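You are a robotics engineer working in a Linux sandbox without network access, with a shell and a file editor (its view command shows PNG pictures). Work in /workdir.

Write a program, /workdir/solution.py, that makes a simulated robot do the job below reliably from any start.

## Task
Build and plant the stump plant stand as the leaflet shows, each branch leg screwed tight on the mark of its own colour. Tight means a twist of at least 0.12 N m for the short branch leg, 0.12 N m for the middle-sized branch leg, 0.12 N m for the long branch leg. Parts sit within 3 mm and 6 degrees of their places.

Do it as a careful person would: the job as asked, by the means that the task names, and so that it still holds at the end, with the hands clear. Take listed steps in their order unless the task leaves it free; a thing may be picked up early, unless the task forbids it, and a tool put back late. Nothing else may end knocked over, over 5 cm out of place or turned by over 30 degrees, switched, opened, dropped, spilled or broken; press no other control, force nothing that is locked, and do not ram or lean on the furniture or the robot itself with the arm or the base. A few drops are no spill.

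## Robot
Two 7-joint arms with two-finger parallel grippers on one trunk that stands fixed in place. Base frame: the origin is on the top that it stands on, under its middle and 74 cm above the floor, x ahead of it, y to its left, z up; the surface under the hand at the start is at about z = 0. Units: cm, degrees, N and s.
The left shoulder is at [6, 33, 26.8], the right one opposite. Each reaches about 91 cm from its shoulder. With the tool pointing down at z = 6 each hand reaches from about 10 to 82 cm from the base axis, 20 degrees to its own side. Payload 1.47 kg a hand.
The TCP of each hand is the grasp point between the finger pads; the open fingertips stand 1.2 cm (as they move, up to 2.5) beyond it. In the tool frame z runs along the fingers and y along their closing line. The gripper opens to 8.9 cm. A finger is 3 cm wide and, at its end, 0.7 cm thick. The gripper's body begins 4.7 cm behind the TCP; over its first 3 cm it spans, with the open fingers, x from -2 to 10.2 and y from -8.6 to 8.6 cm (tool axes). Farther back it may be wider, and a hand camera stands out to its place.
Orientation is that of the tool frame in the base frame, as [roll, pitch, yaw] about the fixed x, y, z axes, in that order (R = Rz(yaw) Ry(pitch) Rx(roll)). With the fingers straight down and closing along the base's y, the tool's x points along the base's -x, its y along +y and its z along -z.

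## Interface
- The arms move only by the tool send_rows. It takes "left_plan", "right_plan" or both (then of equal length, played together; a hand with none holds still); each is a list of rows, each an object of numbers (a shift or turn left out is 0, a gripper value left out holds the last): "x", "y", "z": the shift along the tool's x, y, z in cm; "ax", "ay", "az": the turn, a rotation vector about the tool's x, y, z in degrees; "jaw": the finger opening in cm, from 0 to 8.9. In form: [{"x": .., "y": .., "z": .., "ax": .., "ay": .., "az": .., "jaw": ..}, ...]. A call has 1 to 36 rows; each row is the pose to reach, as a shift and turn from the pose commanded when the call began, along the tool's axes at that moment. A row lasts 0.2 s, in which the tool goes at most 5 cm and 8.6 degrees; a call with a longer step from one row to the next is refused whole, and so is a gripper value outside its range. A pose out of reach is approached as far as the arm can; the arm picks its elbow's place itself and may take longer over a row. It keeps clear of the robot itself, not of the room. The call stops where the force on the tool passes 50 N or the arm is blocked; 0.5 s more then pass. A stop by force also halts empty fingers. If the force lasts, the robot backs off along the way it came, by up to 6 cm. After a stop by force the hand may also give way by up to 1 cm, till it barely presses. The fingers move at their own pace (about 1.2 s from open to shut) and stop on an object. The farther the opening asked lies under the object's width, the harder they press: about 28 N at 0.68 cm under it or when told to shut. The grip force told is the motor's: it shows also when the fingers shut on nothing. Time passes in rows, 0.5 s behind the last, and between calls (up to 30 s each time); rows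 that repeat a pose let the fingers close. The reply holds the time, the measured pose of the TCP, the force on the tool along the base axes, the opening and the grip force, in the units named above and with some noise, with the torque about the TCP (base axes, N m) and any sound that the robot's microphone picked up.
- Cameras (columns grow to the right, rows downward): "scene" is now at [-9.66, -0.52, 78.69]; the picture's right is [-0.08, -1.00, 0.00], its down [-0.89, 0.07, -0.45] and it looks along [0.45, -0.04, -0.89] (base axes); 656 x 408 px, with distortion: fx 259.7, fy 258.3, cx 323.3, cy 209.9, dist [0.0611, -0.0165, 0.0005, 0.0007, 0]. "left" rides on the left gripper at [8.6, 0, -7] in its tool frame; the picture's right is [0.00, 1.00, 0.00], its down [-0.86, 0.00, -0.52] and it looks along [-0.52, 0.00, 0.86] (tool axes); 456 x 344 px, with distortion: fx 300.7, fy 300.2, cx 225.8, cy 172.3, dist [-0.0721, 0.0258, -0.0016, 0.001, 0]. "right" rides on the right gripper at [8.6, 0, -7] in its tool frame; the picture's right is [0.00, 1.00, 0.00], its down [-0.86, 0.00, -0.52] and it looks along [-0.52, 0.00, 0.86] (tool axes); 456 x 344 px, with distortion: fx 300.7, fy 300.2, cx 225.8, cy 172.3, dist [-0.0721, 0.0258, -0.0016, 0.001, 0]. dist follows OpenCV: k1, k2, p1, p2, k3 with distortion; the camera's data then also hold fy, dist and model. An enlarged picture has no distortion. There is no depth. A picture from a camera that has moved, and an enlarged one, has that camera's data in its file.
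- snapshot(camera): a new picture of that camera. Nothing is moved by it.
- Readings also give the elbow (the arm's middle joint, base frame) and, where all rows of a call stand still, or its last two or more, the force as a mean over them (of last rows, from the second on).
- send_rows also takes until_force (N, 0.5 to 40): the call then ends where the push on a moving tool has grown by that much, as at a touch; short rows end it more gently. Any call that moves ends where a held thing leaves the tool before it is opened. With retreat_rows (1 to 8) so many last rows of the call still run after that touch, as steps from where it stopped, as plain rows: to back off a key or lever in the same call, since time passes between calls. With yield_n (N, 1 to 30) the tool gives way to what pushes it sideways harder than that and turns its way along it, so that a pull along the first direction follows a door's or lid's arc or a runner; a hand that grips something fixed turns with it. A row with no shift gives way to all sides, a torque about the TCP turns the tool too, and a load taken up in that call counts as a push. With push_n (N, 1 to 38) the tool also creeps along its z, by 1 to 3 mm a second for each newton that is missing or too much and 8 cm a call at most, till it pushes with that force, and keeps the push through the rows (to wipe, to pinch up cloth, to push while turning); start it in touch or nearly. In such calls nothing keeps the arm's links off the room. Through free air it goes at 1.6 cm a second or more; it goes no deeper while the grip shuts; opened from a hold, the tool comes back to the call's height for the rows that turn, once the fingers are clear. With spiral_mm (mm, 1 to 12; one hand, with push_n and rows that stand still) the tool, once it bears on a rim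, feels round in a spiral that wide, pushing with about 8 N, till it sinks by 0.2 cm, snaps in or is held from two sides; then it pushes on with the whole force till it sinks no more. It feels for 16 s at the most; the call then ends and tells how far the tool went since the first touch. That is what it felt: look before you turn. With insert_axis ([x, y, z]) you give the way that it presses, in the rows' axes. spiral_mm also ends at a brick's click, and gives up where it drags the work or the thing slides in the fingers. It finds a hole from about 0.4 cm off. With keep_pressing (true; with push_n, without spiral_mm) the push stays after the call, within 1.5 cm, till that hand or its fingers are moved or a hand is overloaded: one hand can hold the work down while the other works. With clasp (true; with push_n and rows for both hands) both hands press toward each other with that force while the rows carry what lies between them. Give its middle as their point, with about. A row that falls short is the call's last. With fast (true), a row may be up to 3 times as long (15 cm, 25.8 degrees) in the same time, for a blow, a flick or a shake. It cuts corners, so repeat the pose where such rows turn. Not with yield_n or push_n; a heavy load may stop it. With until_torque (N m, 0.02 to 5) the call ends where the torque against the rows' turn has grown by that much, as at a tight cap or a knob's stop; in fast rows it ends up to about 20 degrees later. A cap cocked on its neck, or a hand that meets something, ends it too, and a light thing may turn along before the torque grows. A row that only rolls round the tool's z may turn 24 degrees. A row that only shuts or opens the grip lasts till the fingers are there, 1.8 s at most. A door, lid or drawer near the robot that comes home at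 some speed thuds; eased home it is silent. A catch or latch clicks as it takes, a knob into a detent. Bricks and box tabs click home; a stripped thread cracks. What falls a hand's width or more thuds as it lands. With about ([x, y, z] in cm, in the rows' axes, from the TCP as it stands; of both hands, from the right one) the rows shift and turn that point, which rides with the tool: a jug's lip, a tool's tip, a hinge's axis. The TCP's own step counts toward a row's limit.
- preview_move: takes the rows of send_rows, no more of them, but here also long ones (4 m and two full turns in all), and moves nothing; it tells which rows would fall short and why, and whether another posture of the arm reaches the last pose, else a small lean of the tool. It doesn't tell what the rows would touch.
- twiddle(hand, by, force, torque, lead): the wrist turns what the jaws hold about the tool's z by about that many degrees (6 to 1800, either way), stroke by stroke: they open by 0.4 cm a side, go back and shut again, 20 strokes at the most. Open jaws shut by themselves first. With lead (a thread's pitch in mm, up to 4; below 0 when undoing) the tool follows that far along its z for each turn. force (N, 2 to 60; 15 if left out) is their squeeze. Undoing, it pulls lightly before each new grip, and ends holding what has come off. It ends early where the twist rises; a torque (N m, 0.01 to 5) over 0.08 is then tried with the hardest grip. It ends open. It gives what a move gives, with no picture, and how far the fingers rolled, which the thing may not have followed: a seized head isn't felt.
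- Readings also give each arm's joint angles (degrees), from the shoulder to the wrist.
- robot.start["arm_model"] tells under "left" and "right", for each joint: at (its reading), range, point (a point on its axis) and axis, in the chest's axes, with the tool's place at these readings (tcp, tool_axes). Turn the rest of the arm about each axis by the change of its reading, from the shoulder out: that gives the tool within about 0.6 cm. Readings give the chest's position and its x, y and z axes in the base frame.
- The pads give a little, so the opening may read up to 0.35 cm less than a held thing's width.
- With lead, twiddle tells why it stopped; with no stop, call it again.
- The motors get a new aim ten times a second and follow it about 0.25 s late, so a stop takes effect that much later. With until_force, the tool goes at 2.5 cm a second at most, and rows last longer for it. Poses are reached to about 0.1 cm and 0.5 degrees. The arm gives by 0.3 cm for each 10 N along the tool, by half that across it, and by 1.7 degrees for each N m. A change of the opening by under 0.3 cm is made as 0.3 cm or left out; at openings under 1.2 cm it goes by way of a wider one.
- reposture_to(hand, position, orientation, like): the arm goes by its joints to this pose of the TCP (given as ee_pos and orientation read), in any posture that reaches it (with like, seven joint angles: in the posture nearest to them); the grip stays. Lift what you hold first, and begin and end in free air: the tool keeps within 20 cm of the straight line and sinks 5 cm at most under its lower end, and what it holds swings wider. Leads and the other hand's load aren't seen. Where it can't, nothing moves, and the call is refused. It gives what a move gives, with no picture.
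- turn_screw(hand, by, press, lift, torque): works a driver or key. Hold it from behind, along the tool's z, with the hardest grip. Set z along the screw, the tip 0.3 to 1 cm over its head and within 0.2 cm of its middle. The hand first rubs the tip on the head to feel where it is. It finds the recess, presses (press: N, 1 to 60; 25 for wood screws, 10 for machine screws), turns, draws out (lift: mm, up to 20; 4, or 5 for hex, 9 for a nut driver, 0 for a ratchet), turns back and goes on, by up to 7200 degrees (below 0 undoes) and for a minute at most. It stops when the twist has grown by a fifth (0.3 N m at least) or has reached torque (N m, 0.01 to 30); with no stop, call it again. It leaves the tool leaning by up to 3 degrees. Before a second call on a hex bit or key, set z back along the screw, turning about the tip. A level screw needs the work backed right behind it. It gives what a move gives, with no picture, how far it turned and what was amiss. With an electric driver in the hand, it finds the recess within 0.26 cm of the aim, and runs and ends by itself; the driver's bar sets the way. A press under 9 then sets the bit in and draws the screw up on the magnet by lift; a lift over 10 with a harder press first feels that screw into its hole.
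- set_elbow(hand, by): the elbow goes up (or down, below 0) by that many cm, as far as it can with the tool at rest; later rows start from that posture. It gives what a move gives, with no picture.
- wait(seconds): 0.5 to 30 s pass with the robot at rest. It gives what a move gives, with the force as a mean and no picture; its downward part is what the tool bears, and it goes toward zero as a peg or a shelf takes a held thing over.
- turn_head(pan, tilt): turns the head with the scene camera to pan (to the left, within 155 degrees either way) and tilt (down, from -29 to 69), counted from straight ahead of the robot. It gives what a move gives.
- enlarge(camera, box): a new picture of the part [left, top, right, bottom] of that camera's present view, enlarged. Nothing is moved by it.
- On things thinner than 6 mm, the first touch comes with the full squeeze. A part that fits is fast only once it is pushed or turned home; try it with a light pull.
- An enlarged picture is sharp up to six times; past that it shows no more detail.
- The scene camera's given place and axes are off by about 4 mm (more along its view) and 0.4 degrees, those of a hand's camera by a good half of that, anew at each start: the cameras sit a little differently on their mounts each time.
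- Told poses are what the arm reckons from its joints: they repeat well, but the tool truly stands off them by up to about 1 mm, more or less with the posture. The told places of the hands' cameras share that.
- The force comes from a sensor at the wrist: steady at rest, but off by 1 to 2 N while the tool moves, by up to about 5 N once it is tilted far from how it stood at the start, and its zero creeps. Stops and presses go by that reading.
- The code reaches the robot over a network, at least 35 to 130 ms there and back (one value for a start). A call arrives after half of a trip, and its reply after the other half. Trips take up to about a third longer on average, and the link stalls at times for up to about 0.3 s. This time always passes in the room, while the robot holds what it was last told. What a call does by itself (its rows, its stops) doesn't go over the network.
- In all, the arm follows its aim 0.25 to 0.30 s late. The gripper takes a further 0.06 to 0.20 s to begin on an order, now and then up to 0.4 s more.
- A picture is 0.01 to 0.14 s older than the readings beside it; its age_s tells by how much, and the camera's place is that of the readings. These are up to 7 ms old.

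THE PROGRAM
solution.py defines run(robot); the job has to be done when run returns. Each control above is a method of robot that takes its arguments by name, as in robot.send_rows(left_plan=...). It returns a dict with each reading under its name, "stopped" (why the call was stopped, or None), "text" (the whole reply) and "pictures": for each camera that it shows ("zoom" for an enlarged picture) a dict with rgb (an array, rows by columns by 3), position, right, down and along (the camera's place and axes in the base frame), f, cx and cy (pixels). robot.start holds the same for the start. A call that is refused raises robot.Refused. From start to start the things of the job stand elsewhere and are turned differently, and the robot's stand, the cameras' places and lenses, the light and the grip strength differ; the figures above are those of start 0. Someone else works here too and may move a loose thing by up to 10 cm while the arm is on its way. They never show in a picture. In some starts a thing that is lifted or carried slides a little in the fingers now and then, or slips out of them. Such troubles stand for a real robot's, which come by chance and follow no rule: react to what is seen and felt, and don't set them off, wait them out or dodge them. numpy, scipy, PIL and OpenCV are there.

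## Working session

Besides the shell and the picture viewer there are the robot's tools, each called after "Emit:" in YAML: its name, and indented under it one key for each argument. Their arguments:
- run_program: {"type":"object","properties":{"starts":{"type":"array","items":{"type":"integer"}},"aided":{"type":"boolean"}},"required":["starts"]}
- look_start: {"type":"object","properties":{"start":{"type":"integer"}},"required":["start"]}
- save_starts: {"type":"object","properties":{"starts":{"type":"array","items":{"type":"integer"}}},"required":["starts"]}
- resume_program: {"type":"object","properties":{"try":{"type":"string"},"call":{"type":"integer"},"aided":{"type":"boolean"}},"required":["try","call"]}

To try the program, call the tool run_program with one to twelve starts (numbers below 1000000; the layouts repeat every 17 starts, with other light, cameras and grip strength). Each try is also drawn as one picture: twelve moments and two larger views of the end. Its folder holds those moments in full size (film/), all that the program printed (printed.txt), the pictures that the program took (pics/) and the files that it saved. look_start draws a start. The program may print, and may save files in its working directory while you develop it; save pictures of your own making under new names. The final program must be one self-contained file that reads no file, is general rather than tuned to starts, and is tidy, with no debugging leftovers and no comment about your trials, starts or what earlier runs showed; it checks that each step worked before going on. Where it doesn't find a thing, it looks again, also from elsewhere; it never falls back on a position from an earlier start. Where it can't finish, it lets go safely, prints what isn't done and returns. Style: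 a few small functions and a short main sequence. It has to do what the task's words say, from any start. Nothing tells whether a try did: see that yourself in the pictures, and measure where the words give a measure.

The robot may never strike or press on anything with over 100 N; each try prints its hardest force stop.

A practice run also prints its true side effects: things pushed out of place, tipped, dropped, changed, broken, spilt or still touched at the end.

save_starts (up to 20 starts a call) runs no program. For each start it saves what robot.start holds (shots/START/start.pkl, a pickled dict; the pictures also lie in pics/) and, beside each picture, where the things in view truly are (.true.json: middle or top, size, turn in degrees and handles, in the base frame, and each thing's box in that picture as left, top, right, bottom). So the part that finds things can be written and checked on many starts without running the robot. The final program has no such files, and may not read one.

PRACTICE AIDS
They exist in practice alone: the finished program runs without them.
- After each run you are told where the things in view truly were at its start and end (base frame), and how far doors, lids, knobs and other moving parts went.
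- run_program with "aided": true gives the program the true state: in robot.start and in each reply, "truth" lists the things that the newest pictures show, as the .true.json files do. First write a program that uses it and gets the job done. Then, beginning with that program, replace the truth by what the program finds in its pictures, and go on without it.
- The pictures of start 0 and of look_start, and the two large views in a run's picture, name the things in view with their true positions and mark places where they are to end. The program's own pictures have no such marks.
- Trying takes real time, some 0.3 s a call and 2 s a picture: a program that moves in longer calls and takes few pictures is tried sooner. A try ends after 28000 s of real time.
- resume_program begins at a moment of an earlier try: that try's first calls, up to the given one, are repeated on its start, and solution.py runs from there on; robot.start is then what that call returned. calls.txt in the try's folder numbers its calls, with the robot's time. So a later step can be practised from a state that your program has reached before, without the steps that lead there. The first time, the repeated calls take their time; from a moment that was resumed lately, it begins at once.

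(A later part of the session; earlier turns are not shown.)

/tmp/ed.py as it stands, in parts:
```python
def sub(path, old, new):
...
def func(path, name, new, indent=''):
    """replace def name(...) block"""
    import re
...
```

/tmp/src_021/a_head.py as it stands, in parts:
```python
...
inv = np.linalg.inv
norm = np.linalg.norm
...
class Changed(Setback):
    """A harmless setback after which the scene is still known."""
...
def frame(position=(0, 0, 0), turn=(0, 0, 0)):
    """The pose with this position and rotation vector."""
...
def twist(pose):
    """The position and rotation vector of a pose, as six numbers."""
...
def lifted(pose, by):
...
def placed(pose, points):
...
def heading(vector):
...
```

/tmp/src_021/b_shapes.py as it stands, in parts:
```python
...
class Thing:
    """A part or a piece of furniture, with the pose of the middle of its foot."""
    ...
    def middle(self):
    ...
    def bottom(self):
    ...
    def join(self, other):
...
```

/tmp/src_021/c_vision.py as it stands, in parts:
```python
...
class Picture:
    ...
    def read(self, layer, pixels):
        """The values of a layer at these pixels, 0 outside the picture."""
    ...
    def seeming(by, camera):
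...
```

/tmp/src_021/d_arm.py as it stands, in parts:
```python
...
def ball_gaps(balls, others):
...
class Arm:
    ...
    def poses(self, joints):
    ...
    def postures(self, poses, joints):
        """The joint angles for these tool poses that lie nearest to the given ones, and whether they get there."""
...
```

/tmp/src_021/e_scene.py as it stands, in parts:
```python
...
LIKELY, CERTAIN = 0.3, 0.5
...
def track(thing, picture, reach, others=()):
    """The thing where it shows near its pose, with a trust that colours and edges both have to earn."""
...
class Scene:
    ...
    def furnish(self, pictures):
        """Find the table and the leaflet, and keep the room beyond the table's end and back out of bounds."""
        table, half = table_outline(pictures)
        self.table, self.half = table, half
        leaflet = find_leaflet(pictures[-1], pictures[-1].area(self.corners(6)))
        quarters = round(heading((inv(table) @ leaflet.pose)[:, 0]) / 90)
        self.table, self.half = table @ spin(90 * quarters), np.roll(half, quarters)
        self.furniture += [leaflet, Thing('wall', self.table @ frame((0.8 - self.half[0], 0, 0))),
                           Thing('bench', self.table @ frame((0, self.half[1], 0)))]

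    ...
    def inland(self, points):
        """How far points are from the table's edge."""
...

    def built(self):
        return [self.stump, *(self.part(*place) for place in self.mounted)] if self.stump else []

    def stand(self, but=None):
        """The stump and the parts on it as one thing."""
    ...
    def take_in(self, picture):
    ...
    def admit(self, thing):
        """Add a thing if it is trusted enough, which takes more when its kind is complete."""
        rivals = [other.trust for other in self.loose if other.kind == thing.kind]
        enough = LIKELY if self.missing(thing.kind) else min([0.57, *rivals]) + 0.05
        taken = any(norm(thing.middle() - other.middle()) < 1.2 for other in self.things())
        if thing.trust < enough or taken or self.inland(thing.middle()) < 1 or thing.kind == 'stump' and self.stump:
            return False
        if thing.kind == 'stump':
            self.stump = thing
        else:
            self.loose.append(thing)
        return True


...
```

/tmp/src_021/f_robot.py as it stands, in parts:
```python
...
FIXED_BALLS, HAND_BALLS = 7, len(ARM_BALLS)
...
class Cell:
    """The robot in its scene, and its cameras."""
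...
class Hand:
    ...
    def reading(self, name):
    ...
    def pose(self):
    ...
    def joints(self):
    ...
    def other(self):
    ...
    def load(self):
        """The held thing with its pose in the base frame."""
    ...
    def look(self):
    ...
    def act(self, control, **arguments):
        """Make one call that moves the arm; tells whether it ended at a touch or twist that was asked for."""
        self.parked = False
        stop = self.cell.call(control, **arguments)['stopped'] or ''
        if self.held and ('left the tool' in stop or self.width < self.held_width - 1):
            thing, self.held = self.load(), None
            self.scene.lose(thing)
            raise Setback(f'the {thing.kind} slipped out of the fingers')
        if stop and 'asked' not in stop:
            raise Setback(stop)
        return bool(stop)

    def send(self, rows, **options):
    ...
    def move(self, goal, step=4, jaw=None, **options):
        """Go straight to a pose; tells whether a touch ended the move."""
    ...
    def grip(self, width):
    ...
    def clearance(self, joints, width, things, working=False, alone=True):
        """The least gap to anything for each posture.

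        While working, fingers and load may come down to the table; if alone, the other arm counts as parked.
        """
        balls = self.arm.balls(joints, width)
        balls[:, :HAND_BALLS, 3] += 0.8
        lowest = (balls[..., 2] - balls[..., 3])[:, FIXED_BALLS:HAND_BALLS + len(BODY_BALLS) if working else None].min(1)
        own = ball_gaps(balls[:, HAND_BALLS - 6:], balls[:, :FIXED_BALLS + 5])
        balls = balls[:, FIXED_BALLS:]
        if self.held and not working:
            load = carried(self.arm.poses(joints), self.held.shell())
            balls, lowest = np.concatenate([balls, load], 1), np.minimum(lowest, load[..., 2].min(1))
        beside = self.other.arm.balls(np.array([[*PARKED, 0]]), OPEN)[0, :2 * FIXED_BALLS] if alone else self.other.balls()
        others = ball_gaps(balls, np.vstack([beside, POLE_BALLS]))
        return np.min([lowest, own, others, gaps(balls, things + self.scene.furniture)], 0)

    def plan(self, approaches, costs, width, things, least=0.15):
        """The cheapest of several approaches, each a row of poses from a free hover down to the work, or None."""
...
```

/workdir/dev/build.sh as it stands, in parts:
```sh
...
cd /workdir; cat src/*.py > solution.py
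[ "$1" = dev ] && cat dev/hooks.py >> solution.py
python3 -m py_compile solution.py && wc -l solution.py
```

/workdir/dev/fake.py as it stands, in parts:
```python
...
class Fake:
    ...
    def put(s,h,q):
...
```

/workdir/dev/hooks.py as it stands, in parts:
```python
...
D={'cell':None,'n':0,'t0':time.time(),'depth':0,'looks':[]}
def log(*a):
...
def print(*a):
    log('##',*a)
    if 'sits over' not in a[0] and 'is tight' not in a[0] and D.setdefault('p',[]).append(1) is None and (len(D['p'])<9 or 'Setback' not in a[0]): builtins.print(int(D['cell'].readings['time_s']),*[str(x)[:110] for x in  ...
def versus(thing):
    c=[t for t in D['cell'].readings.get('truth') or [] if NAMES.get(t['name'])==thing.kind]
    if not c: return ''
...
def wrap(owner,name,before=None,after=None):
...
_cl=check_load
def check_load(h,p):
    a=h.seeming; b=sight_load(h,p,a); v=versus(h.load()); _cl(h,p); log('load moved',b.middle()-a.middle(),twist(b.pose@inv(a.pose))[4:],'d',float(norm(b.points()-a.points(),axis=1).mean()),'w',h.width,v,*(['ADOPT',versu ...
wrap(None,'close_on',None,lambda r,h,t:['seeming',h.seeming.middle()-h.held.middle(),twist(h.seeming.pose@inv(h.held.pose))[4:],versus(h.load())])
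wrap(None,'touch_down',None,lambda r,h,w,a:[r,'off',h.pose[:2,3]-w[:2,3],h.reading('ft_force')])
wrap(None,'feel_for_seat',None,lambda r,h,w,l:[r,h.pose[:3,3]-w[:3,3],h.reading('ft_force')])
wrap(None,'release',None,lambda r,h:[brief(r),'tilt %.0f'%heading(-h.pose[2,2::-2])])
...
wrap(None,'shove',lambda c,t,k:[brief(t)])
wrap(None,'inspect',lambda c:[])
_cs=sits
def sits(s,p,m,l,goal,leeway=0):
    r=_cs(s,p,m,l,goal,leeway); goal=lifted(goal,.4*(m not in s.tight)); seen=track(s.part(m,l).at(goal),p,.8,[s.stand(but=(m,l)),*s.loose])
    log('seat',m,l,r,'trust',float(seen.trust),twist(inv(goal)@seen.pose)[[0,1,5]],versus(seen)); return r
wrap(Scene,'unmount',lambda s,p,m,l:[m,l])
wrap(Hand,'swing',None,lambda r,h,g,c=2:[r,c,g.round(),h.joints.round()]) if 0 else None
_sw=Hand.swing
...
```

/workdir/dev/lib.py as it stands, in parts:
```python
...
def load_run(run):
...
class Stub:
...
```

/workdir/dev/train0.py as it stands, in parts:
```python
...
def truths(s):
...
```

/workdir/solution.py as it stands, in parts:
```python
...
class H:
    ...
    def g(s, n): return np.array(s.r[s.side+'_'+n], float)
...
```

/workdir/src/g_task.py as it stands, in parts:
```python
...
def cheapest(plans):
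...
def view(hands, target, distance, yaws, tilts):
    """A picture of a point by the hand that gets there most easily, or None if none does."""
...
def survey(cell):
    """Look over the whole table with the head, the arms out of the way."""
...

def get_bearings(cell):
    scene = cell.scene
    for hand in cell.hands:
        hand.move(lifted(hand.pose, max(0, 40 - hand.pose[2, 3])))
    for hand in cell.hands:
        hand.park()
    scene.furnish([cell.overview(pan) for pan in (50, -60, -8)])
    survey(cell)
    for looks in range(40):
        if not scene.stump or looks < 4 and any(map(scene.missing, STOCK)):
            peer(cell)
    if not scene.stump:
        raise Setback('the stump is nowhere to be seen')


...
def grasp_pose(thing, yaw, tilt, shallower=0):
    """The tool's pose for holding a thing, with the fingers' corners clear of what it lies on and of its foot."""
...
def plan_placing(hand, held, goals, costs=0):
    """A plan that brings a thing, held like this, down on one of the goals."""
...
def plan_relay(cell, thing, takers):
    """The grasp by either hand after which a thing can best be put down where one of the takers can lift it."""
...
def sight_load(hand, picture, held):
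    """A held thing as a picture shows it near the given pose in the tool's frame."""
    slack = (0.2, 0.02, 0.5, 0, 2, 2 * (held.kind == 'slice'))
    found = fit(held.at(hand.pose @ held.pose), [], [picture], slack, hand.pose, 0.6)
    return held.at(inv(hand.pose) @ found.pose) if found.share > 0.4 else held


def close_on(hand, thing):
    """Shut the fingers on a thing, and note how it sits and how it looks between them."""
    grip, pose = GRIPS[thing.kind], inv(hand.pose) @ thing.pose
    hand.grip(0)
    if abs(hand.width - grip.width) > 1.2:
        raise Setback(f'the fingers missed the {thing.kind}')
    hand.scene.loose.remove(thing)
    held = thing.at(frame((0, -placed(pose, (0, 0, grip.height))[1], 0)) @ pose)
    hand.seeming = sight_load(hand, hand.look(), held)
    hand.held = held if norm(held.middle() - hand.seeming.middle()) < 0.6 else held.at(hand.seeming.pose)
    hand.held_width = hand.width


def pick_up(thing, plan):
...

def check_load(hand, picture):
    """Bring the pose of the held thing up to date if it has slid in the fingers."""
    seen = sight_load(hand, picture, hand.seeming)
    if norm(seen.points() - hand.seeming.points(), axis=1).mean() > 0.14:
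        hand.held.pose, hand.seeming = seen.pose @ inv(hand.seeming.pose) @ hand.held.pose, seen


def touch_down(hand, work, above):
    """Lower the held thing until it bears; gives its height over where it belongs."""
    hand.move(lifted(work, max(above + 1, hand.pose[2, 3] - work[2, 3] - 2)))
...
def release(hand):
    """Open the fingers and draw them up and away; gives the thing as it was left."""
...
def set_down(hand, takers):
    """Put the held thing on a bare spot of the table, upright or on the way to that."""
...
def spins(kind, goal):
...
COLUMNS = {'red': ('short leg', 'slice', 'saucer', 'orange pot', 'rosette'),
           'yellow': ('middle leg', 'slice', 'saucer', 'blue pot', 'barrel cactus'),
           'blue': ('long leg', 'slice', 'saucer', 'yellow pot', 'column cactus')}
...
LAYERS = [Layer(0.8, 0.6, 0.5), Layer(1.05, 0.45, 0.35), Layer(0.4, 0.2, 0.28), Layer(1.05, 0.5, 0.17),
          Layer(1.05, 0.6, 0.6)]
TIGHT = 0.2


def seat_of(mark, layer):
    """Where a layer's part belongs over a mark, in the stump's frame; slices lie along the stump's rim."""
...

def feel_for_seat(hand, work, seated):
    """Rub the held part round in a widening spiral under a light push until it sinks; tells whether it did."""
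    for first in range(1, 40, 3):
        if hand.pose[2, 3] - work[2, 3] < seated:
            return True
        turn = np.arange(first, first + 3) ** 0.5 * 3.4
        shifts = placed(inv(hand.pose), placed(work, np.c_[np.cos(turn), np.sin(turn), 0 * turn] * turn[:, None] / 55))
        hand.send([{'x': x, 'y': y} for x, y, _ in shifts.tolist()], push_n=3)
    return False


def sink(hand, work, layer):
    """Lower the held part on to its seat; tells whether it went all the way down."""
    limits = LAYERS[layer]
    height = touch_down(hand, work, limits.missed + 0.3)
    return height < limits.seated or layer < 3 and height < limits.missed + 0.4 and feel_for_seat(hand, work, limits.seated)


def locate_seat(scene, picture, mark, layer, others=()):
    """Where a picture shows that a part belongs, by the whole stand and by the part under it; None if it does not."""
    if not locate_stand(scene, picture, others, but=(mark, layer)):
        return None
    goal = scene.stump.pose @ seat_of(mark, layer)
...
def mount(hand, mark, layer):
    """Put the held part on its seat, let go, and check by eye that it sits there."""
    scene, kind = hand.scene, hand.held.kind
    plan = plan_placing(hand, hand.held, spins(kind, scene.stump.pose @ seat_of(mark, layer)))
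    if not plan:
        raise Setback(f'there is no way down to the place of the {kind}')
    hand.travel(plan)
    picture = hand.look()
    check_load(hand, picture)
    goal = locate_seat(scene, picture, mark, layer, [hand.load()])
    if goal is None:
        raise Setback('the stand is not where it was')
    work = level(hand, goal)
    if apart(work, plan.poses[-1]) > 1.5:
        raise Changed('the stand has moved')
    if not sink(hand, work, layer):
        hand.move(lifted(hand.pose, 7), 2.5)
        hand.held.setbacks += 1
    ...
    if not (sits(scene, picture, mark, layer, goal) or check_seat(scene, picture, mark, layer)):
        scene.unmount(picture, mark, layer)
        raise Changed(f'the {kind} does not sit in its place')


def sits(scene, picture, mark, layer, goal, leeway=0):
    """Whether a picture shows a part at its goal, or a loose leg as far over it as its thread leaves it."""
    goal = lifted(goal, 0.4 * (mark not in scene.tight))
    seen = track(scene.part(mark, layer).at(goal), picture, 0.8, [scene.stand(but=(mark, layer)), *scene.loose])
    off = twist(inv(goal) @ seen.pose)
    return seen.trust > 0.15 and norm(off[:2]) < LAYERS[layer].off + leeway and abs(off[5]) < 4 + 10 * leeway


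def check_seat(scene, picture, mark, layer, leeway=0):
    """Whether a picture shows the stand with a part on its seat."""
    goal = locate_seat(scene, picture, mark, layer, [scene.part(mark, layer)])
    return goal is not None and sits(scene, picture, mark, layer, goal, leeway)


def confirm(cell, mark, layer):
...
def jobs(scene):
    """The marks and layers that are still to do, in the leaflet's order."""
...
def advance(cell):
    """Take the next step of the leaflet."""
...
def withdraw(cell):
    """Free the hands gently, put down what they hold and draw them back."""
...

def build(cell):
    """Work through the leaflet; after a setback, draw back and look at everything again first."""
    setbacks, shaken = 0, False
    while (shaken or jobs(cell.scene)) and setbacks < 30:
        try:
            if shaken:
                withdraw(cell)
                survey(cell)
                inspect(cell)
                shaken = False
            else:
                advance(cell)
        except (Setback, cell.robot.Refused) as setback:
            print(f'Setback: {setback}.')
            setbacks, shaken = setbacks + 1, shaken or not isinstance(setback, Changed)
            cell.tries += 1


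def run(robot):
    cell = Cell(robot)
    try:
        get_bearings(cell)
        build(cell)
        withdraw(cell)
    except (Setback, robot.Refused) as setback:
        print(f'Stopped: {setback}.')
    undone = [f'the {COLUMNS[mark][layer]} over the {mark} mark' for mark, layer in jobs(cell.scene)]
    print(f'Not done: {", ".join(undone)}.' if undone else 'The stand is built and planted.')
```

```bash
cd /workdir && cat > /tmp/t16.py <<'E'
exec(open('/workdir/dev/lib.py').read())
def own(arm,j,w):
    balls=arm.balls(np.array([j]),w); balls[:,:HAND_BALLS,3]+=.8
    A,B=balls[0,HAND_BALLS-6:],balls[0,:FIXED_BALLS+5]; g=norm(A[:,None,:3]-B[:,:3],axis=2)-A[:,None,3]-B[:,3]; i,k=np.unravel_index(g.argmin(),g.shape); return float(g.min().round(2)),int(i+HAND_BALLS-6),int(k)
R=[]
for d in sorted(glob.glob('/workdir/runs/021_*')):
    st,L=load_run(d.split('/')[-1]); arms={s:Arm(st,s) for s in ('left','right')}
    for r in L:
        if r['camera']!='scene':
            o=own(arms[r['camera']],r['readings'][r['camera']+'_joint angles'],r['readings'][r['camera']+'_grip_width']+1.5*(r['by']=='close_on'))
            if o[0]<3: R.append((o,d[-2:],r['k'],r['by']))
        if d[-2:]=='32' and r['k']==41:
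            a=arms['right']; j=np.array(r['readings']['right_joint angles']); p=a.poses(j[None])[0]
            print([own(a,a.postures(lifted(p,-h)[None],[j])[0][0],7.3) for h in (0,2,4,7)])
print(sorted(R))
E
python3 /tmp/t16.py; grep -n "  51[3-9] \|^51[3-9] \|^52[0-2] " runs/021_start32/calls.txt | head; sed -n 60,153p src/b_shapes.py; cat /tmp/ed.py
```

```text
[(0.99, 70, 4), (1.13, 70, 4), (1.02, 70, 3), (1.23, 70, 3)]
[((0.97, 70, 4), '32', 41, 'pick_up'), ((1.39, 24, 4), '29', 26, 'close_on'), ((1.44, 35, 5), '18', 55, 'pick_up'), ((1.48, 39, 0), '28', 79, 'close_on'), ((1.68, 55, 0), '33', 42, 'close_on'), ((1.98, 55, 3), '28', 63, 'pick_up'), ((2.04, 55, 3), '28', 78, 'pick_up'), ((2.13, 39, 3), '28', 68, 'pick_up'), ((2.3, 35, 3), '18', 56, 'close_on'), ((2.37, 26, 8), '19', 48, 'close_on'), ((2.48, 32, 7), '19', 47, 'pick_up'), ((2.66, 38, 6), '32', 60, 'mount'), ((2.7, 38, 6), '32', 40, 'mount'), ((2.8, 39, 6), '30', 129, 'peer'), ((2.8, 55, 3), '33', 41, 'pick_up'), ((2.84, 35, 5), '25', 48, 'pick_up'), ((2.92, 43, 6), '30', 317, 'peer'), ((2.98, 27, 5), '25', 49, 'close_on')]
513:513 737.5 s send_rows
514:514 740.7 s send_rows
515:515 741.9 s send_rows
516:516 743.4 s send_rows
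517:517 745.2 s reposture_to
518:518 746.9 s reposture_to
519:519 748.7 s reposture_to
520:520 748.7 s enlarge
521:521 748.8 s enlarge
522:522 748.9 s enlarge
STRIP += [Solid([(1.21, 0.27, 'plank'), (2.1, 0.27, 'plank'), (2.1, 0, None)], (x, 0)) for x in (-6, 0, 6)]

SHAPES = {
    'leaflet': [Solid([(0, (21, 0.1), 'grey'), (30.5, (21, 0.1), None)], (0, -9.65), square=True, roll=-30),
                Solid([(0, (21, 9.5), 'rough'), (0.3, (21, 9.5), 'rough'), (0.3, 0, None)], square=True)],
    'wall': [Solid([(0, (20, 150), 'room'), (150, (20, 150), None)], (-20, 0), square=True)],
    'bench': [Solid([(0, (150, 40), 'room'), (16, (150, 40), 'room'), (16, (150, 25), 'room'), (40, (150, 25), None)],
                    (0, 40), square=True)],
    'post': [Solid([(0, 5.4, 'room'), (5.5, 5.4, 'room'), (9, 4.2, None)]),
             Solid([(8, (9.8, 2.8), 'room'), (12, (9.8, 2.8), None)], (-2.3, 0), square=True)],
    'stump': STUMP,
    'strip': STRIP,
    'slice': [Solid([(0, 0, 'wood'), (0, (3.95, 2.65), 'bark'), (0, (4.2, 2.9), 'bark'), (2, (4.2, 2.9), 'bark'),
                     (2, (3.95, 2.65), 'wood'), (2, 1.85, 'wood'), (1.6, 1.85, 'wood'), (1.6, 0, None)])],
    'saucer': [Solid([(0, 0, 'grey'), (0, 1.7, 'grey'), (0.5, 1.7, 'grey'), (0.5, 2.62, 'grey'),
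                      (1.6, 2.62, 'grey'), (1.6, 2.35, 'grey'), (0.55, 2.35, 'grey'), (0.55, 0, None)])],
    'orange pot': pot_shape('red'),
    'blue pot': pot_shape('blue'),
    'yellow pot': pot_shape('yellow'),
    'rosette': plant_shape('purple', [(3.1, 0.7), (4.3, 1.6), (5.8, 0.6), (5.8, 0)]),
    'barrel cactus': plant_shape('green', [(3.1, 1.0), (3.9, 1.55), (4.7, 1.7), (5.5, 1.5), (6.2, 0.8), (6.4, 0)]),
    'column cactus': plant_shape('teal', [(3.1, 1.15), (7.1, 1.15), (7.7, 0.8), (8, 0)]),
    'long leg': leg_shape(8.25, 'blue'),
    'middle leg': leg_shape(5.65, 'yellow'),
    'short leg': leg_shape(3.05, 'red'),
}


class Thing:
    """A part or a piece of furniture, with the pose of the middle of its foot."""

    def __init__(self, kind, pose, solids=None):
        self.kind, self.pose, self.solids = kind, pose, list(solids or SHAPES[kind])
        self.height, self.face = self.solids[0].points[..., 2].max(), self.solids[0].points[-1, 0, 2]
        self.trust, self.error, self.setbacks = 0, np.inf, 0

    def at(self, pose):
        return Thing(self.kind, pose, self.solids)

    def lofts(self):
        return [placed(self.pose @ solid.pose, solid.points) for solid in self.solids]

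    def points(self):
        return np.vstack(self.lofts()).reshape(-1, 3)

    def middle(self):
        return placed(self.pose, (0, 0, self.height / 2))

    def bottom(self):
        return self.points()[:, 2].min()

    def floor(self):
        """The height at which something would stand on or in it."""
        return self.pose[2, 3] + self.face

    def beside(self, spots):
        """How far spots are to the side of that floor."""
        return self.solids[0].distance(placed(inv(self.pose), spots) * (1, 1, 0) + (0, 0, self.face))

    def radius(self):
        return norm(self.points() - self.middle(), axis=1).max()

    def shell(self):
        """Points on its surface, as a set of balls."""
        return np.pad(self.points()[::3], ((0, 0), (0, 1)))

    def turned(self, turn):
        """A copy that is turned about its middle."""
        return self.at(frame(self.middle(), turn) @ frame(-self.middle()) @ self.pose)

    def follow(self, seen):
        """Take over a newly seen pose, unless it only confirms one that was seen better."""
        if seen.error < 1.4 * self.error or norm(seen.middle() - self.middle()) > 1.5 * seen.error:
            self.pose, self.trust, self.error = seen.pose, seen.trust, seen.error

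    def join(self, other):
        for solid in map(copy.copy, other.solids):
            solid.pose = inv(self.pose) @ other.pose @ solid.pose
            self.solids.append(solid)


def gaps(balls, things):
    """For each set of balls (x, y, z, radius), its least distance from the things, counted up to 4 cm."""
    flat = balls.reshape(-1, 4)
    gap = np.full(len(flat), 4.0)
    for thing in things:
        points = thing.points()
        reach = flat[:, 3:] + 4
        near = np.flatnonzero(((flat[:, :3] > points.min(0) - reach) & (flat[:, :3] < points.max(0) + reach)).all(1))
        for solid in thing.solids if len(near) else ():
            distance = solid.distance(placed(inv(thing.pose @ solid.pose), flat[near, :3]))
            gap[near] = np.minimum(gap[near], distance - flat[near, 3])
    return gap.reshape(balls.shape[:-1]).min(-1)

def sub(path, old, new):
    s=open('/workdir/'+path).read(); assert s.count(old)==1,(path,s.count(old),old[:80]); open('/workdir/'+path,'w').write(s.replace(old,new))
def func(path, name, new, indent=''):
    """replace def name(...) block"""
    import re
    s=open('/workdir/'+path).read(); m=list(re.finditer(r'^'+indent+r'def '+name+r'\(.*\n(?:(?:'+indent+r' .*)?\n)*',s,re.M)); assert len(m)==1,(name,len(m)); m=m[0]
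    tail=re.search(r'\n*\Z',m[0])[0]
    open('/workdir/'+path,'w').write(s[:m.start()]+(new.strip('\n')+tail if new else '')+s[m.end():])
```

```bash
cd /workdir && cat > /tmp/e1.py <<'E'
exec(open('/tmp/ed.py').read())
G,F,S='src/g_task.py','src/f_robot.py','src/e_scene.py'
sub(G,"""    held = thing.at(frame((0, -placed(pose, (0, 0, grip.height))[1], 0)) @ pose)
    hand.seeming = sight_load(hand, hand.look(), held)
    hand.held = held if norm(held.middle() - hand.seeming.middle()) < 0.6 else held.at(hand.seeming.pose)
    hand.held_width = hand.width
""","""    hand.held = thing.at(frame((0, -placed(pose, (0, 0, grip.height))[1], 0)) @ pose)
    hand.held_width, hand.seeming = hand.width, sight_load(hand, hand.look(), hand.held)
""")
sub(G,"return held.at(inv(hand.pose) @ found.pose) if found.share > 0.4 else held","return held.at(inv(hand.pose) @ found.pose if found.share > 0.4 else held.pose)")
func(G,'check_load','''
def check_load(hand, picture):
    """Bring the pose of the held thing up to date if it has slid along the fingers or turned between them."""
    seen = sight_load(hand, picture, hand.seeming)
    sight, shift = seen.middle() - hand.camera[:3, 3], seen.middle() - hand.seeming.middle()
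    slide, turn = shift[2] - shift[0] * sight[2] / sight[0], twist(seen.pose @ inv(hand.seeming.pose))[5]
    change = frame((0, 0, slide * (abs(slide) > 0.15)), (0, 0, turn * (abs(turn) > 1)))
    hand.held.pose, hand.seeming.pose = change @ hand.held.pose, change @ hand.seeming.pose
''')
func(G,'feel_for_seat','''
def feel_for_stud(hand, work, seated):
    """Rub the held leg round in a widening spiral until it sinks, so lightly that the stump stays put."""
    for first in range(1, 40, 3):
        if hand.pose[2, 3] - work[2, 3] > seated:
            turn = np.arange(first, first + 3) ** 0.5 * 3.4
            spiral = np.c_[np.cos(turn), np.sin(turn), 0 * turn] * turn[:, None] / 55
            hand.send([{'x': x, 'y': y} for x, y, _ in placed(inv(hand.pose) @ work, spiral).tolist()], push_n=3)
''')
func(G,'sink','''
def sink(hand, work, layer):
    """Lower the held part on to its seat; tells whether it got there. Nothing is rubbed on a slice, which would turn."""
    limits = LAYERS[layer]
    if limits.seated < touch_down(hand, work, limits.missed + 0.3) < limits.missed + 0.4:
        if layer == LEG_LAYER:
            feel_for_stud(hand, work, limits.seated)
        if layer == SLICE_LAYER:
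            hand.send([{}] * 2, push_n=4, spiral_mm=4)
    return -0.9 < hand.pose[2, 3] - work[2, 3] < limits.seated
''')
sub(G,"TIGHT = 0.2\n","LEG_LAYER, SLICE_LAYER, POT_LAYER = 0, 1, 3\nTIGHT = 0.2\n")
sub(F,"        if stop and 'asked' not in stop:","        if stop and 'asked' not in stop and 'spiral_mm' not in arguments:")
sub(G,"""        scene.unmount(picture, mark, layer)
        raise Changed(f'the {kind} does not sit in its place')
""","""        scene.unmount(picture, mark)
        raise Changed(f'the {kind} does not sit in its place')
    if misplaced(scene, picture, mark, range(layer)):
        inspect(hand.cell, [mark])
""")
func(G,'sits','''
def sits(scene, picture, mark, layer, goal, leeway=0):
    """Whether a picture shows a part at its goal, or a loose leg as far over it as its thread leaves it."""
    part = scene.part(mark, layer).at(lifted(goal, 0.4 * (mark not in scene.tight)))
    others = [scene.stand(but=(mark, layer)), *scene.loose]
    if layer < scene.top(mark):
        seen = fit(part, others, [picture], (0.3, 0.3, 0, 0, 0, 6 * (layer == SLICE_LAYER)), reach=0.7)
        shows = seen.share > 0.4
    else:
        seen = track(part, picture, 0.8, others)
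        shows = seen.trust > 0.15
    off = twist(inv(goal) @ seen.pose)
    return shows and norm(off[:2]) < LAYERS[layer].off + leeway and abs(off[5]) < 4 + 10 * leeway
''')
func(G,'confirm','''
def misplaced(scene, picture, mark, layers):
    """Those of these layers over a mark that a picture shows out of place; covered legs and saucers cannot stray."""
    return [layer for layer in layers if layer in (SLICE_LAYER, POT_LAYER, scene.top(mark))
            and not check_seat(scene, picture, mark, layer, leeway=0.1)]


def confirm(cell, mark):
    """Look at the parts over a mark from up to two sides; if one is out of place, the topmost has to come off."""
    scene, yaws, doubt = cell.scene, np.arange(0, 360, 20), None
    top = scene.top(mark)
    faults, target = range(top + 1), scene.part(mark, top).middle()
    for _ in range(2):
        if picture := view(cell.hands, target, 23, yaws, (0, -15)):
            if not (faults := misplaced(scene, picture, mark, faults)):
                scene.take_in(picture)
                return True
            yaws, doubt = heading(picture.pose[:3, 3] - target) + np.arange(80, 281, 20), picture
    if doubt:
        part = scene.unmount(doubt, mark)
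        print(f'The {COLUMNS[mark][faults[0]]} over the {mark} mark is out of place.')
        if faults[0] < top and part in scene.loose and (plan := plan_relay(cell, part, cell.hands)):
            pick_up(part, plan)
            set_down(plan.hand, cell.hands)
    return not doubt
''')
func(G,'inspect','''
def inspect(cell, marks=COLUMNS):
    """Strip what stands over these marks down to the parts that still sit on their seats."""
    for mark in marks:
        while cell.scene.top(mark) >= (mark in cell.scene.tight) and not confirm(cell, mark):
            pass
''')
func(S,'unmount','''
    def unmount(self, picture, mark):
        """Count the top part over a mark as loose again, wherever a picture shows it, and give it."""
        part = self.part(mark, self.top(mark))
        self.lost.add(self.mounted.pop((mark, self.top(mark))).kind)
        self.loose.append(part)
        self.take_in(picture)
        return part
''','    ')
sub(S,"    def built(self):",'''    def top(self, mark):
        """The highest layer over a mark, or -1 if it is bare."""
        return sum(other == mark for other, _ in self.mounted) - 1

    def built(self):''')
sub(S,"""        if thing.trust < enough or taken or self.inland(thing.middle()) < 1 or thing.kind == 'stump' and self.stump:
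""","""        offshore = self.inland(thing.middle()) < (1 if thing.trust < CERTAIN else -2)
        if thing.trust < enough or taken or offshore or thing.kind == 'stump' and self.stump:
""")
sub(S,"""        self.furniture += [leaflet, Thing('wall', self.table @ frame((0.8 - self.half[0], 0, 0))),
                           Thing('bench', self.table @ frame((0, self.half[1], 0)))]""","""        self.furniture[1:] = [leaflet, Thing('wall', self.table @ frame((0.8 - self.half[0], 0, 0))),
                              Thing('bench', self.table @ frame((0, self.half[1], 0)))]""")
sub(F,"own = ball_gaps(balls[:, HAND_BALLS - 6:], balls[:, :FIXED_BALLS + 5])","own = ball_gaps(balls[:, HAND_BALLS - 6:], balls[:, :FIXED_BALLS + 5]) - 1.2")
sub(F,"""        beside = self.other.arm.balls(np.array([[*PARKED, 0]]), OPEN)[0, :2 * FIXED_BALLS] if alone else self.other.balls()
        others = ball_gaps(balls, np.vstack([beside, POLE_BALLS]))
""","""        beside = self.other.arm.balls(np.array([[*PARKED, 0]]), OPEN)[0, :HAND_BALLS] if alone else self.other.balls()
        others = ball_gaps(balls, np.vstack([beside + (0, 0, 0, 1.5), POLE_BALLS]))
""")
func(G,'build','''
def build(cell):
    """Work through the leaflet; after a setback, draw back and look at everything again first."""
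    setbacks, shaken = 0, False
    while (shaken or jobs(cell.scene)) and setbacks < 30:
        try:
            if not cell.scene.stump:
                get_bearings(cell)
            elif shaken:
                withdraw(cell)
                survey(cell)
                inspect(cell)
            else:
                advance(cell)
            shaken = False
        except Exception as setback:
            print(f'Setback: {setback}.')
            setbacks, shaken = setbacks + 1, shaken or not isinstance(setback, Changed)
            cell.tries += 1


def stop_safely(cell):
    """Draw the hands back; what one of them cannot put on a bare spot is lowered where it is until it bears."""
    with contextlib.suppress(Setback, cell.robot.Refused):
        withdraw(cell)
    for hand in cell.hands:
        with contextlib.suppress(Setback, cell.robot.Refused):
            if hand.held:
                hand.move(lifted(hand.pose, -hand.load().bottom() - 1), 0.5, until_force=4)
                release(hand)
''')
sub(G,"""    try:
        get_bearings(cell)
        build(cell)
        withdraw(cell)
    except (Setback, robot.Refused) as setback:
        print(f'Stopped: {setback}.')
""","""    build(cell)
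    stop_safely(cell)
""")
H='dev/hooks.py'
sub(H,"    log('##',*a)\n","    log('##',*a)\n    e=sys.exc_info()[1]\n    if e and not isinstance(e,(Setback,D['cell'].robot.Refused)): log(traceback.format_exc()); builtins.print('BUG',traceback.format_exc()[-400:])\n")
s=open(H).read(); a=s.index('def check_load(h,p):'); b=s.index("wrap(None,'close_on'")
s=s[:a]+"""def check_load(h,p):
    a=h.seeming.at(h.seeming.pose); b=sight_load(h,p,a); v=versus(h.load()); _cl(h,p); ch=twist(h.seeming.pose@inv(a.pose))
    log('load moved',b.middle()-a.middle(),twist(b.pose@inv(a.pose))[4:],'w',h.width,v,*(['ADOPT',ch[[2,5]],versus(h.load())] if norm(ch)>.01 else []))
"""+s[b:]
s=s.replace("wrap(None,'feel_for_seat',None,lambda r,h,w,l:[r,h.pose[:3,3]-w[:3,3],h.reading('ft_force')])","wrap(None,'sink',None,lambda r,h,w,l:[r,h.pose[:3,3]-w[:3,3],h.reading('ft_force')])")
s=s.replace("wrap(None,'inspect',lambda c:[])","wrap(None,'inspect',lambda *a:[])").replace("lambda s,p,m,l:[m,l])\nwrap(Hand,'swing',None,lambda r,h,g,c=2:[r,c,g.round(),h.joints.round()]) if 0 else None","lambda s,p,m:[m,s.top(m)])")
s=s.replace("""seen=track(s.part(m,l).at(goal),p,.8,[s.stand(but=(m,l)),*s.loose])
""","""seen=s.part(m,l).at(goal); o=[s.stand(but=(m,l)),*s.loose]
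    if l<s.top(m): seen.pose,seen.trust,_=fit(seen,o,[p],(.3,.3,0,0,0,6*(l==1)),reach=.7)
    else: seen=track(seen,p,.8,o)
""").replace("log('seat',m,l,r,","log('seat' if l==s.top(m) else 'under',m,l,r,")
open(H,'w').write(s)
E
python3 /tmp/e1.py && cat dev/build.sh && dev/build.sh dev && export OMP_NUM_THREADS=1 && (python3 dev/fake.py 4 > /tmp/f4.txt 2>&1 & python3 dev/fake.py 6 > /tmp/f6.txt 2>&1; wait; tail -5 /tmp/f4.txt /tmp/f6.txt | cut -c1-200); wc -l dev/fake.py
```

```text
#!/bin/bash
# usage: build.sh [dev]
cd /workdir; cat src/*.py > solution.py
[ "$1" = dev ] && cat dev/hooks.py >> solution.py
python3 -m py_compile solution.py && wc -l solution.py
1989 solution.py
78 dev/fake.pytail: option used in invalid context -- 5
```

```bash
cd /workdir && for f in /tmp/f4.txt /tmp/f6.txt; do tail -n 6 $f | cut -c1-200; done; cat dev/fake.py | cut -c1-220
```

```text
== 4
851 The stand is built and planted.
real 113 cpu 112
hits [(666, 'reach')]
440 Setback: neither hand can bring the slice to its place.
440 Setback: neither hand can bring the slice to its place.
440 Setback: neither hand can bring the slice to its place.
440 Not done: the slice over the red mark, the slice over the yellow mark, the slice over the blue mark, the sauce
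real 159 cpu 159
hits []
exec(open('/workdir/dev/lib.py').read())
import io
def rgb_of(c):
    c='wood' if c=='plank' else c
    b,rg,bg=[m for n,m,_ in COLOURS if n==c][{'grey':-1,'wood':-1,'table':0,'blue':2}.get(c,0)]; g=b-(rg+bg)/3
    return ((np.exp([g+rg,g,g+bg])-.1)*(105,115,92)).clip(0,255)
class Fake:
    class Refused(Exception): pass
    def __init__(s,n,seed=0):
        st,o,things=truths(n); L=pickle.load(open('/workdir/data/leaf.pkl','rb'))[n]; s.T,s.half=L[1:]; s.leaf=Thing('leaflet',L[0]); s.rng=np.random.default_rng(seed)
        s.things=[t for t in things if t.kind!='leaflet']; s.arms={h:Arm(st,h) for h in('left','right')}; s.q={h:np.array(st[h+'_joint angles'],float) for h in s.arms}
        if seed:
            s.things=[t for t in s.things if t.kind in('stump','strip','long leg')]
            s.things=[t.at(frame(t.pose[:3,3])@spin(s.rng.uniform(0,360))) if t.kind=='stump' else t for t in s.things]
        for k in STOCK:
            while sum(t.kind==k for t in s.things)<STOCK[k]:
                p=np.r_[s.rng.uniform((3,-70),(85,30)),0]; t=resting(Thing(k,np.eye(4)),p,90 if 'leg' in k else 0,s.rng.uniform(0,360)); pts=np.pad(t.points()[::5],((0,0),(0,1)))[None]
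                if (s.half-np.abs(placed(inv(s.T),p)[:2])).min()>4 and gaps(pts,s.things+[s.leaf,Thing('post',np.eye(4))])[0]>2.5 and placed(inv(s.leaf.pose),p)[1]<-10 and min(norm(p-a.base) for a in s.arms.values())>11.
        s.w={h:8.9 for h in s.arms}; s.held={h:None for h in s.arms}; s.t=0; s.turn={}; s.tz={h:0 for h in s.arms}; s.head=o['wide'][0]; s.pan=-10; s.hits=[]
        s.cam={h:inv(s.pose(h))@Picture(st['pictures'][h]).pose for h in s.arms}; s.start=dict(st); s.start.update(s.read()); s.st=st
    def pose(s,h): return s.arms[h].poses(s.q[h][None])[0]
    def read(s,stop=None):
        r={'time_s':s.t,'stopped':stop,'text':''}
        for h in s.arms:
            P=s.pose(h); r.update({h+'_ee_pos':P[:3,3].tolist(),h+'_orientation':Rotation.from_matrix(P[:3,:3]).as_euler('xyz',degrees=True).tolist(),h+'_joint angles':s.q[h].tolist(),h+'_grip_width':s.w[h],h+'_ft_force'
        return r
    def turn_head(s,pan,tilt): s.pan=pan; s.t+=1; return s.read()
    def wait(s,seconds): s.t+=seconds; return s.read()
    def enlarge(s,camera,box):
        if camera=='scene': base=s.head; C=Picture(base).pose; C=frame(C[:3,3])@spin(s.pan+10)@frame(-C[:3,3])@C
        else: base=s.st['pictures'][camera]; C=s.pose(camera)@s.cam[camera]
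        H,W=base['rgb'].shape[:2]; z=W/(box[2]-box[0])
        d=dict(rgb=np.zeros((H,W,3),np.uint8),position=C[:3,3],right=C[:3,0],down=C[:3,1],along=C[:3,2],f=base['f']*z,cx=(base['cx']-box[0])*z,cy=(base['cy']-box[1])*z); P=Picture(d)
        ths=[t for t in s.things+[s.leaf] if placed(inv(C),t.middle())[2]>3]; b,c=draw(ths,P) if ths else (np.zeros((H,W),int),['table'])
        im=np.array([rgb_of(x if x not in('rough','room') else 'bark')*(.8+.2*((i*7)%3)) for i,x in enumerate(c)])[b]
        g=P.at_height(np.mgrid[:W,:H].T.astype(float),0); out=(np.abs(placed(inv(s.T),g)[...,:2])>s.half).any(2); im[out&(b==0)]=rgb_of('bark')
        d['rgb']=(im+s.rng.normal(0,1.5,im.shape)).clip(1,255).astype(np.uint8); return dict(s.read(),pictures={'zoom':d})
    def put(s,h,q):
        s.q[h]=q
        if s.held[h]: t,rel=s.held[h]; t.pose=s.pose(h)@rel
        B=s.arms[h].balls(q[None],s.w[h]); P=s.pose(h)
        g=gaps(B[:,7:],[t for t in s.things+[s.leaf] if not(s.held[h] and t is s.held[h][0]) and apart(t.pose@frame((0,0,GRIPS[t.kind].height if t.kind in GRIPS else 0)),P)>2.6])[0]
        if g<-.05: s.hits.append((round(s.t),round(g,2)))
    def reposture_to(s,hand,position,orientation,like):
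        for q in np.linspace(s.q[hand],like,8)[1:]: s.put(hand,q)
        s.t+=2.2; return s.read()
    def send_rows(s,left_plan=None,right_plan=None,until_force=None,until_torque=None,push_n=None):
        h='left' if left_plan else 'right'; rows=left_plan or right_plan; P0=s.pose(h); s.t+=.6; assert len(rows)<=36; last=np.zeros(6)
        for r in rows:
            v=np.array([r.get(k,0) for k in ROW]); assert norm(v[:3]-last[:3])<=5 and norm(v[3:]-last[3:])<=(24 if set(r)=={'az'} else 8.6); s.t+=.2; d=v-last; last=v
            P=P0@frame(v[:3],v[3:]); q,ok=s.arms[h].postures(P[None],s.q[h][None])
            if set(r)=={'az'}: q=s.q[h][None]+np.eye(7)[6]*d[5]*s.arms[h].mirror; ok=[abs(q[0,6])<179]
            if not ok[0]: s.hits.append((round(s.t),'reach')); return s.read()
            s.put(h,q[0])
            if s.held[h]:
                t=s.held[h][0]
                if 'leg' in t.kind and 4.5<t.pose[2,3]<5.7 and set(r)=={'az'}:
                    s.turn[t.kind]=s.turn.get(t.kind,0)+d[5]
                    if s.turn[t.kind]>1430:
                        s.tz[h]+=.08; t.pose[2,3]=5; s.held[h]=(t,inv(s.pose(h))@t.pose)
                        if until_torque: return s.read('as asked')
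                st=[x for x in s.things if x.kind=='stump'][0]; floor=0
                for m in COLUMNS:
                    if t.kind in COLUMNS[m] and apart(st.pose@STUDS[m],t.pose)<1: l=COLUMNS[m].index(t.kind); floor=seat_of(m,l)[2,3]+.4*(l==0)
                z=t.points()[:,2].min()
                if until_force and z<floor: s.put(h,s.arms[h].postures(lifted(P,floor-z)[None],q)[0][0]); return s.read('as asked')
            if 'jaw' in r:
                s.w[h]=r['jaw']; s.held[h]=None; s.tz[h]=0; s.t+=.6*(len(rows)==1)
                for t in s.things:
                    if t.kind in GRIPS and r['jaw']<GRIPS[t.kind].width:
                        g=placed(inv(P)@t.pose,(0,0,GRIPS[t.kind].height))
                        if abs(g[0])<1.6 and abs(g[1])<1 and 0<g[2]<fingertip(GRIPS[t.kind].width): t.pose=P@frame((0,-g[1],0))@inv(P)@t.pose; s.held[h]=(t,inv(P)@t.pose); s.w[h]=GRIPS[t.kind].width
        return s.read()
if __name__=='__main__':
    base=dict(globals())
    for a in sys.argv[1:]:
        n,_,seed=a.partition(':'); os.makedirs(f'/tmp/fake/{a}',exist_ok=True); os.chdir('/workdir'); R=Fake(int(n),int(seed or 0)); os.chdir(f'/tmp/fake/{a}')
        G={}; exec(compile(open('/workdir/solution.py').read(),'solution.py','exec'),G); sys.stdout.write(f'== {a}\n'); G['run'](R); print('hits',R.hits[:8],flush=True)
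```

```bash
cd /workdir && sed -i 's/balls\[:, :FIXED_BALLS + 5\]) - 1.2/balls[:, :FIXED_BALLS + 5])/' src/f_robot.py && cat > /tmp/feas.py <<'E'
exec(open('/workdir/dev/lib.py').read())
LF=pickle.load(open('/workdir/data/leaf.pkl','rb'))
def setup(n):
    st,o,things=truths(n); R=Stub(); R.start=st; c=Cell(R); s=c.scene; L=LF[n]; s.table,s.half=L[1:]
    s.furniture+=[Thing('leaflet',L[0]),Thing('wall',s.table@frame((.8-s.half[0],0,0))),Thing('bench',s.table@frame((0,s.half[1],0)))]
    s.stump=[t for t in things if t.kind=='stump'][0]; return c
def study(c,verbose=False):
    s=c.scene; s.mounted={}; bad=[]; worst=0
    for layer in range(5):
        for mark in COLUMNS:
            kind=COLUMNS[mark][layer]; model=Thing(kind,np.eye(4)); held=model.at(inv(grasp_pose(model,0,0)))
            p=cheapest(plan_placing(h,held,spins(kind,s.stump.pose@seat_of(mark,layer))) for h in c.hands)
            if not p: bad.append((mark,layer))
            else: worst=max(worst,p.cost)
            s.mounted[mark,layer]=model.at(seat_of(mark,layer))
    return bad,round(float(worst),1)
if __name__=='__main__':
    rng=np.random.default_rng(int(sys.argv[1]))
    for n in range(17)[int(sys.argv[1])::2]:
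        c=setup(n); p0=c.scene.stump.pose.copy(); out=[study(c)]
        for k in range(int(sys.argv[2])):
            c.scene.stump.pose=frame(p0[:3,3],(0,0,rng.uniform(0,360))); out.append(study(c))
        print(n,p0[:2,3].round(),'dR %.0f'%norm(p0[:3,3]-c.hands[1].arm.base),'leaf',placed(inv(c.scene.furniture[1].pose),p0[:3,3])[:2].round(),'yaw rel %.0f'%heading((inv(c.scene.table)@p0)[:,0]),out,flush=True)
E
export OMP_NUM_THREADS=1; python3 /tmp/feas.py 0 3 & python3 /tmp/feas.py 1 3; wait
```

```text
0 [ 31. -18.] dR 29 leaf [  1. -32.] yaw rel -7 [([], 2.3), ([], 2.3), ([], 2.3), ([], 2.4)]
1 [ 35. -17.] dR 33 leaf [ -2. -35.] yaw rel -67 [([], 2.3), ([], 2.4), ([], 2.4), ([], 2.4)]
2 [ 28. -27.] dR 23 leaf [  1. -37.] yaw rel -174 [([], 2.5), ([], 2.6), ([], 2.4), ([], 2.5)]
3 [ 37. -23.] dR 33 leaf [  4. -37.] yaw rel -11 [([], 2.5), ([], 2.5), ([], 5.8), ([], 5.9)]
4 [44. -2.] dR 50 leaf [  4. -34.] yaw rel -0 [([], 2.3), ([], 2.3), ([], 2.3), ([], 2.3)]
5 [ 27. -12.] dR 30 leaf [  5. -35.] yaw rel -93 [([], 4.1), ([], 4.0), ([], 4.0), ([], 4.1)]
6 [ 26. -36.] dR 20 leaf [  3. -36.] yaw rel -89 [([('red', 0), ('red', 1), ('red', 2), ('red', 3), ('red', 4)], 7.6), ([('blue', 0), ('red', 1), ('blue', 1), ('red', 2), ('blue', 2), ('red', 3), ('blue', 3), ('red', 4), ('blue', 4)], 7.6), ([('red', 0), ('red', 1), ('blue', 1), ('red', 2), ('blue', 2), ('red', 3), ('red', 4)], 5.9), ([('blue', 0), ('red', 1), ('blue', 1), ('blue', 2), ('blue', 3), ('blue', 4)], 6.1)]
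7 [ 28. -21.] dR 25 leaf [  3. -38.] yaw rel -177 [([], 2.3), ([], 2.3), ([], 2.3), ([], 2.3)]
8 [38.  4.] dR 49 leaf [  0. -36.] yaw rel 94 [([], 2.4), ([], 2.5), ([], 2.4), ([], 2.4)]
10 [40. -7.] dR 42 leaf [ -7. -41.] yaw rel 177 [([], 2.5), ([], 2.5), ([], 2.5), ([], 2.5)]
9 [ 36. -21.] dR 32 leaf [ -8. -37.] yaw rel -98 [([], 2.5), ([], 2.6), ([], 2.5), ([], 2.6)]
11 [ 22. -18.] dR 22 leaf [ -1. -36.] yaw rel -84 [([], 2.3), ([], 2.3), ([], 2.3), ([], 2.3)]
12 [44.  5.] dR 53 leaf [ -0. -29.] yaw rel 90 [([], 2.3), ([], 2.3), ([], 2.3), ([], 2.2)]
13 [42. -8.] dR 44 leaf [ -1. -40.] yaw rel -70 [([], 2.6), ([], 2.6), ([], 2.6), ([], 2.6)]
14 [ 32. -23.] dR 28 leaf [  3. -40.] yaw rel 11 [([], 2.4), ([], 2.4), ([], 2.5), ([], 2.5)]
15 [ 27. -34.] dR 21 leaf [ -1. -36.] yaw rel -129 [([('red', 0), ('red', 1), ('yellow', 1), ('red', 2), ('yellow', 2), ('red', 3), ('yellow', 3), ('red', 4)], 6.0), ([('yellow', 0), ('yellow', 1), ('blue', 1), ('yellow', 2), ('blue', 2), ('yellow', 3), ('blue', 3), ('yellow', 4)], 7.1), ([('yellow', 0), ('yellow', 1), ('yellow', 2), ('yellow', 3), ('yellow', 4)], 5.4), ([('blue', 0), ('red', 1), ('blue', 1), ('blue', 2), ('blue', 3), ('blue', 4)], 7.6)]
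16 [ 28. -30.] dR 22 leaf [  4. -38.] yaw rel -96 [([], 3.0), ([('yellow', 2), ('yellow', 3)], 6.7), ([], 3.6), ([], 5.7)]
```

```bash
cd /workdir && python3 - <<'E'
exec(open('/tmp/ed.py').read())
sub('src/f_robot.py',"np.vstack([beside + (0, 0, 0, 1.5), POLE_BALLS])","np.vstack([beside, POLE_BALLS])")
E
cat > /tmp/feas2.py <<'E'
exec(open('/tmp/feas.py').read().split("if __name__")[0])
n=int(sys.argv[1]); c=setup(n); s=c.scene; base=c.hands[1].arm.base; p0=s.stump.pose.copy(); u=(p0[:3,3]-base)/norm(p0[:3,3]-base)
print(n,'table',twist(s.table).round(),s.half.round(),'stump in table',placed(inv(s.table),p0[:3,3]).round(), 'leaf in table',placed(inv(s.table),s.furniture[1].pose[:3,3]).round())
for dist in (22,20.5,19,17.5):
  for ang in (0,):
    pos=base+u*dist; row=[]
    for mark in COLUMNS:
        # this mark points at the base
        s.stump.pose=frame(pos,(0,0,heading(-u)-MARKS[mark]+ang)); s.mounted={}
        for layer in range(5):
            for m in COLUMNS:
                kind=COLUMNS[m][layer]; model=Thing(kind,np.eye(4))
                if m==mark and layer in (0,1,4):
                    cs=[]
                    for tilts in ((0,),(-20,20)):
                        ps=[plan_placing(h,model.at(inv(grasp_pose(model,0,t))),spins(kind,s.stump.pose@seat_of(m,layer))) for h in c.hands for t in tilts]
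                        p=cheapest(ps); cs.append('%s%.0f'%(p.hand.side[0],p.cost) if p else '--')
                    row.append('%s%d:%s'%(m[0],layer,'/'.join(cs)))
                s.mounted[m,layer]=model.at(seat_of(m,layer))
    print(dist,' '.join(row),flush=True)
E
export OMP_NUM_THREADS=1; python3 /tmp/feas2.py 6 > /tmp/a.txt & python3 /tmp/feas2.py 15 > /tmp/b.txt; wait; cat /tmp/a.txt /tmp/b.txt
```

```text
6 table [ 32. -15.   0.   0.   0.   0.] [41. 60.] stump in table [ -6. -21.   0.] leaf in table [ 29. -19.   0.]
22 r0:--/-- r1:--/-- r4:--/-- y0:--/-- y1:--/-- y4:--/-- b0:--/-- b1:--/-- b4:--/--
20.5 r0:--/-- r1:--/-- r4:--/-- y0:--/-- y1:--/-- y4:--/-- b0:--/-- b1:--/-- b4:--/--
19 r0:--/-- r1:--/-- r4:--/-- y0:--/-- y1:--/-- y4:--/-- b0:--/-- b1:--/-- b4:--/--
17.5 r0:--/-- r1:--/-- r4:--/-- y0:--/-- y1:--/-- y4:--/-- b0:--/-- b1:--/-- b4:--/--
15 table [ 32. -15.   0.   0.   0.   0.] [41. 60.] stump in table [ -5. -18.   0.] leaf in table [ 31. -19.   0.]
22 r0:--/l4 r1:--/-- r4:--/l4 y0:--/l4 y1:--/-- y4:--/l4 b0:--/l4 b1:--/-- b4:--/l4
20.5 r0:--/l4 r1:--/r9 r4:--/l4 y0:--/l4 y1:--/-- y4:--/l4 b0:--/l4 b1:--/-- b4:--/l5
19 r0:--/l5 r1:--/-- r4:--/-- y0:--/l5 y1:--/-- y4:--/-- b0:--/l5 b1:--/-- b4:--/--
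17.5 r0:--/r7 r1:--/-- r4:--/-- y0:--/r8 y1:--/-- y4:--/-- b0:--/r8 b1:--/-- b4:--/--
```

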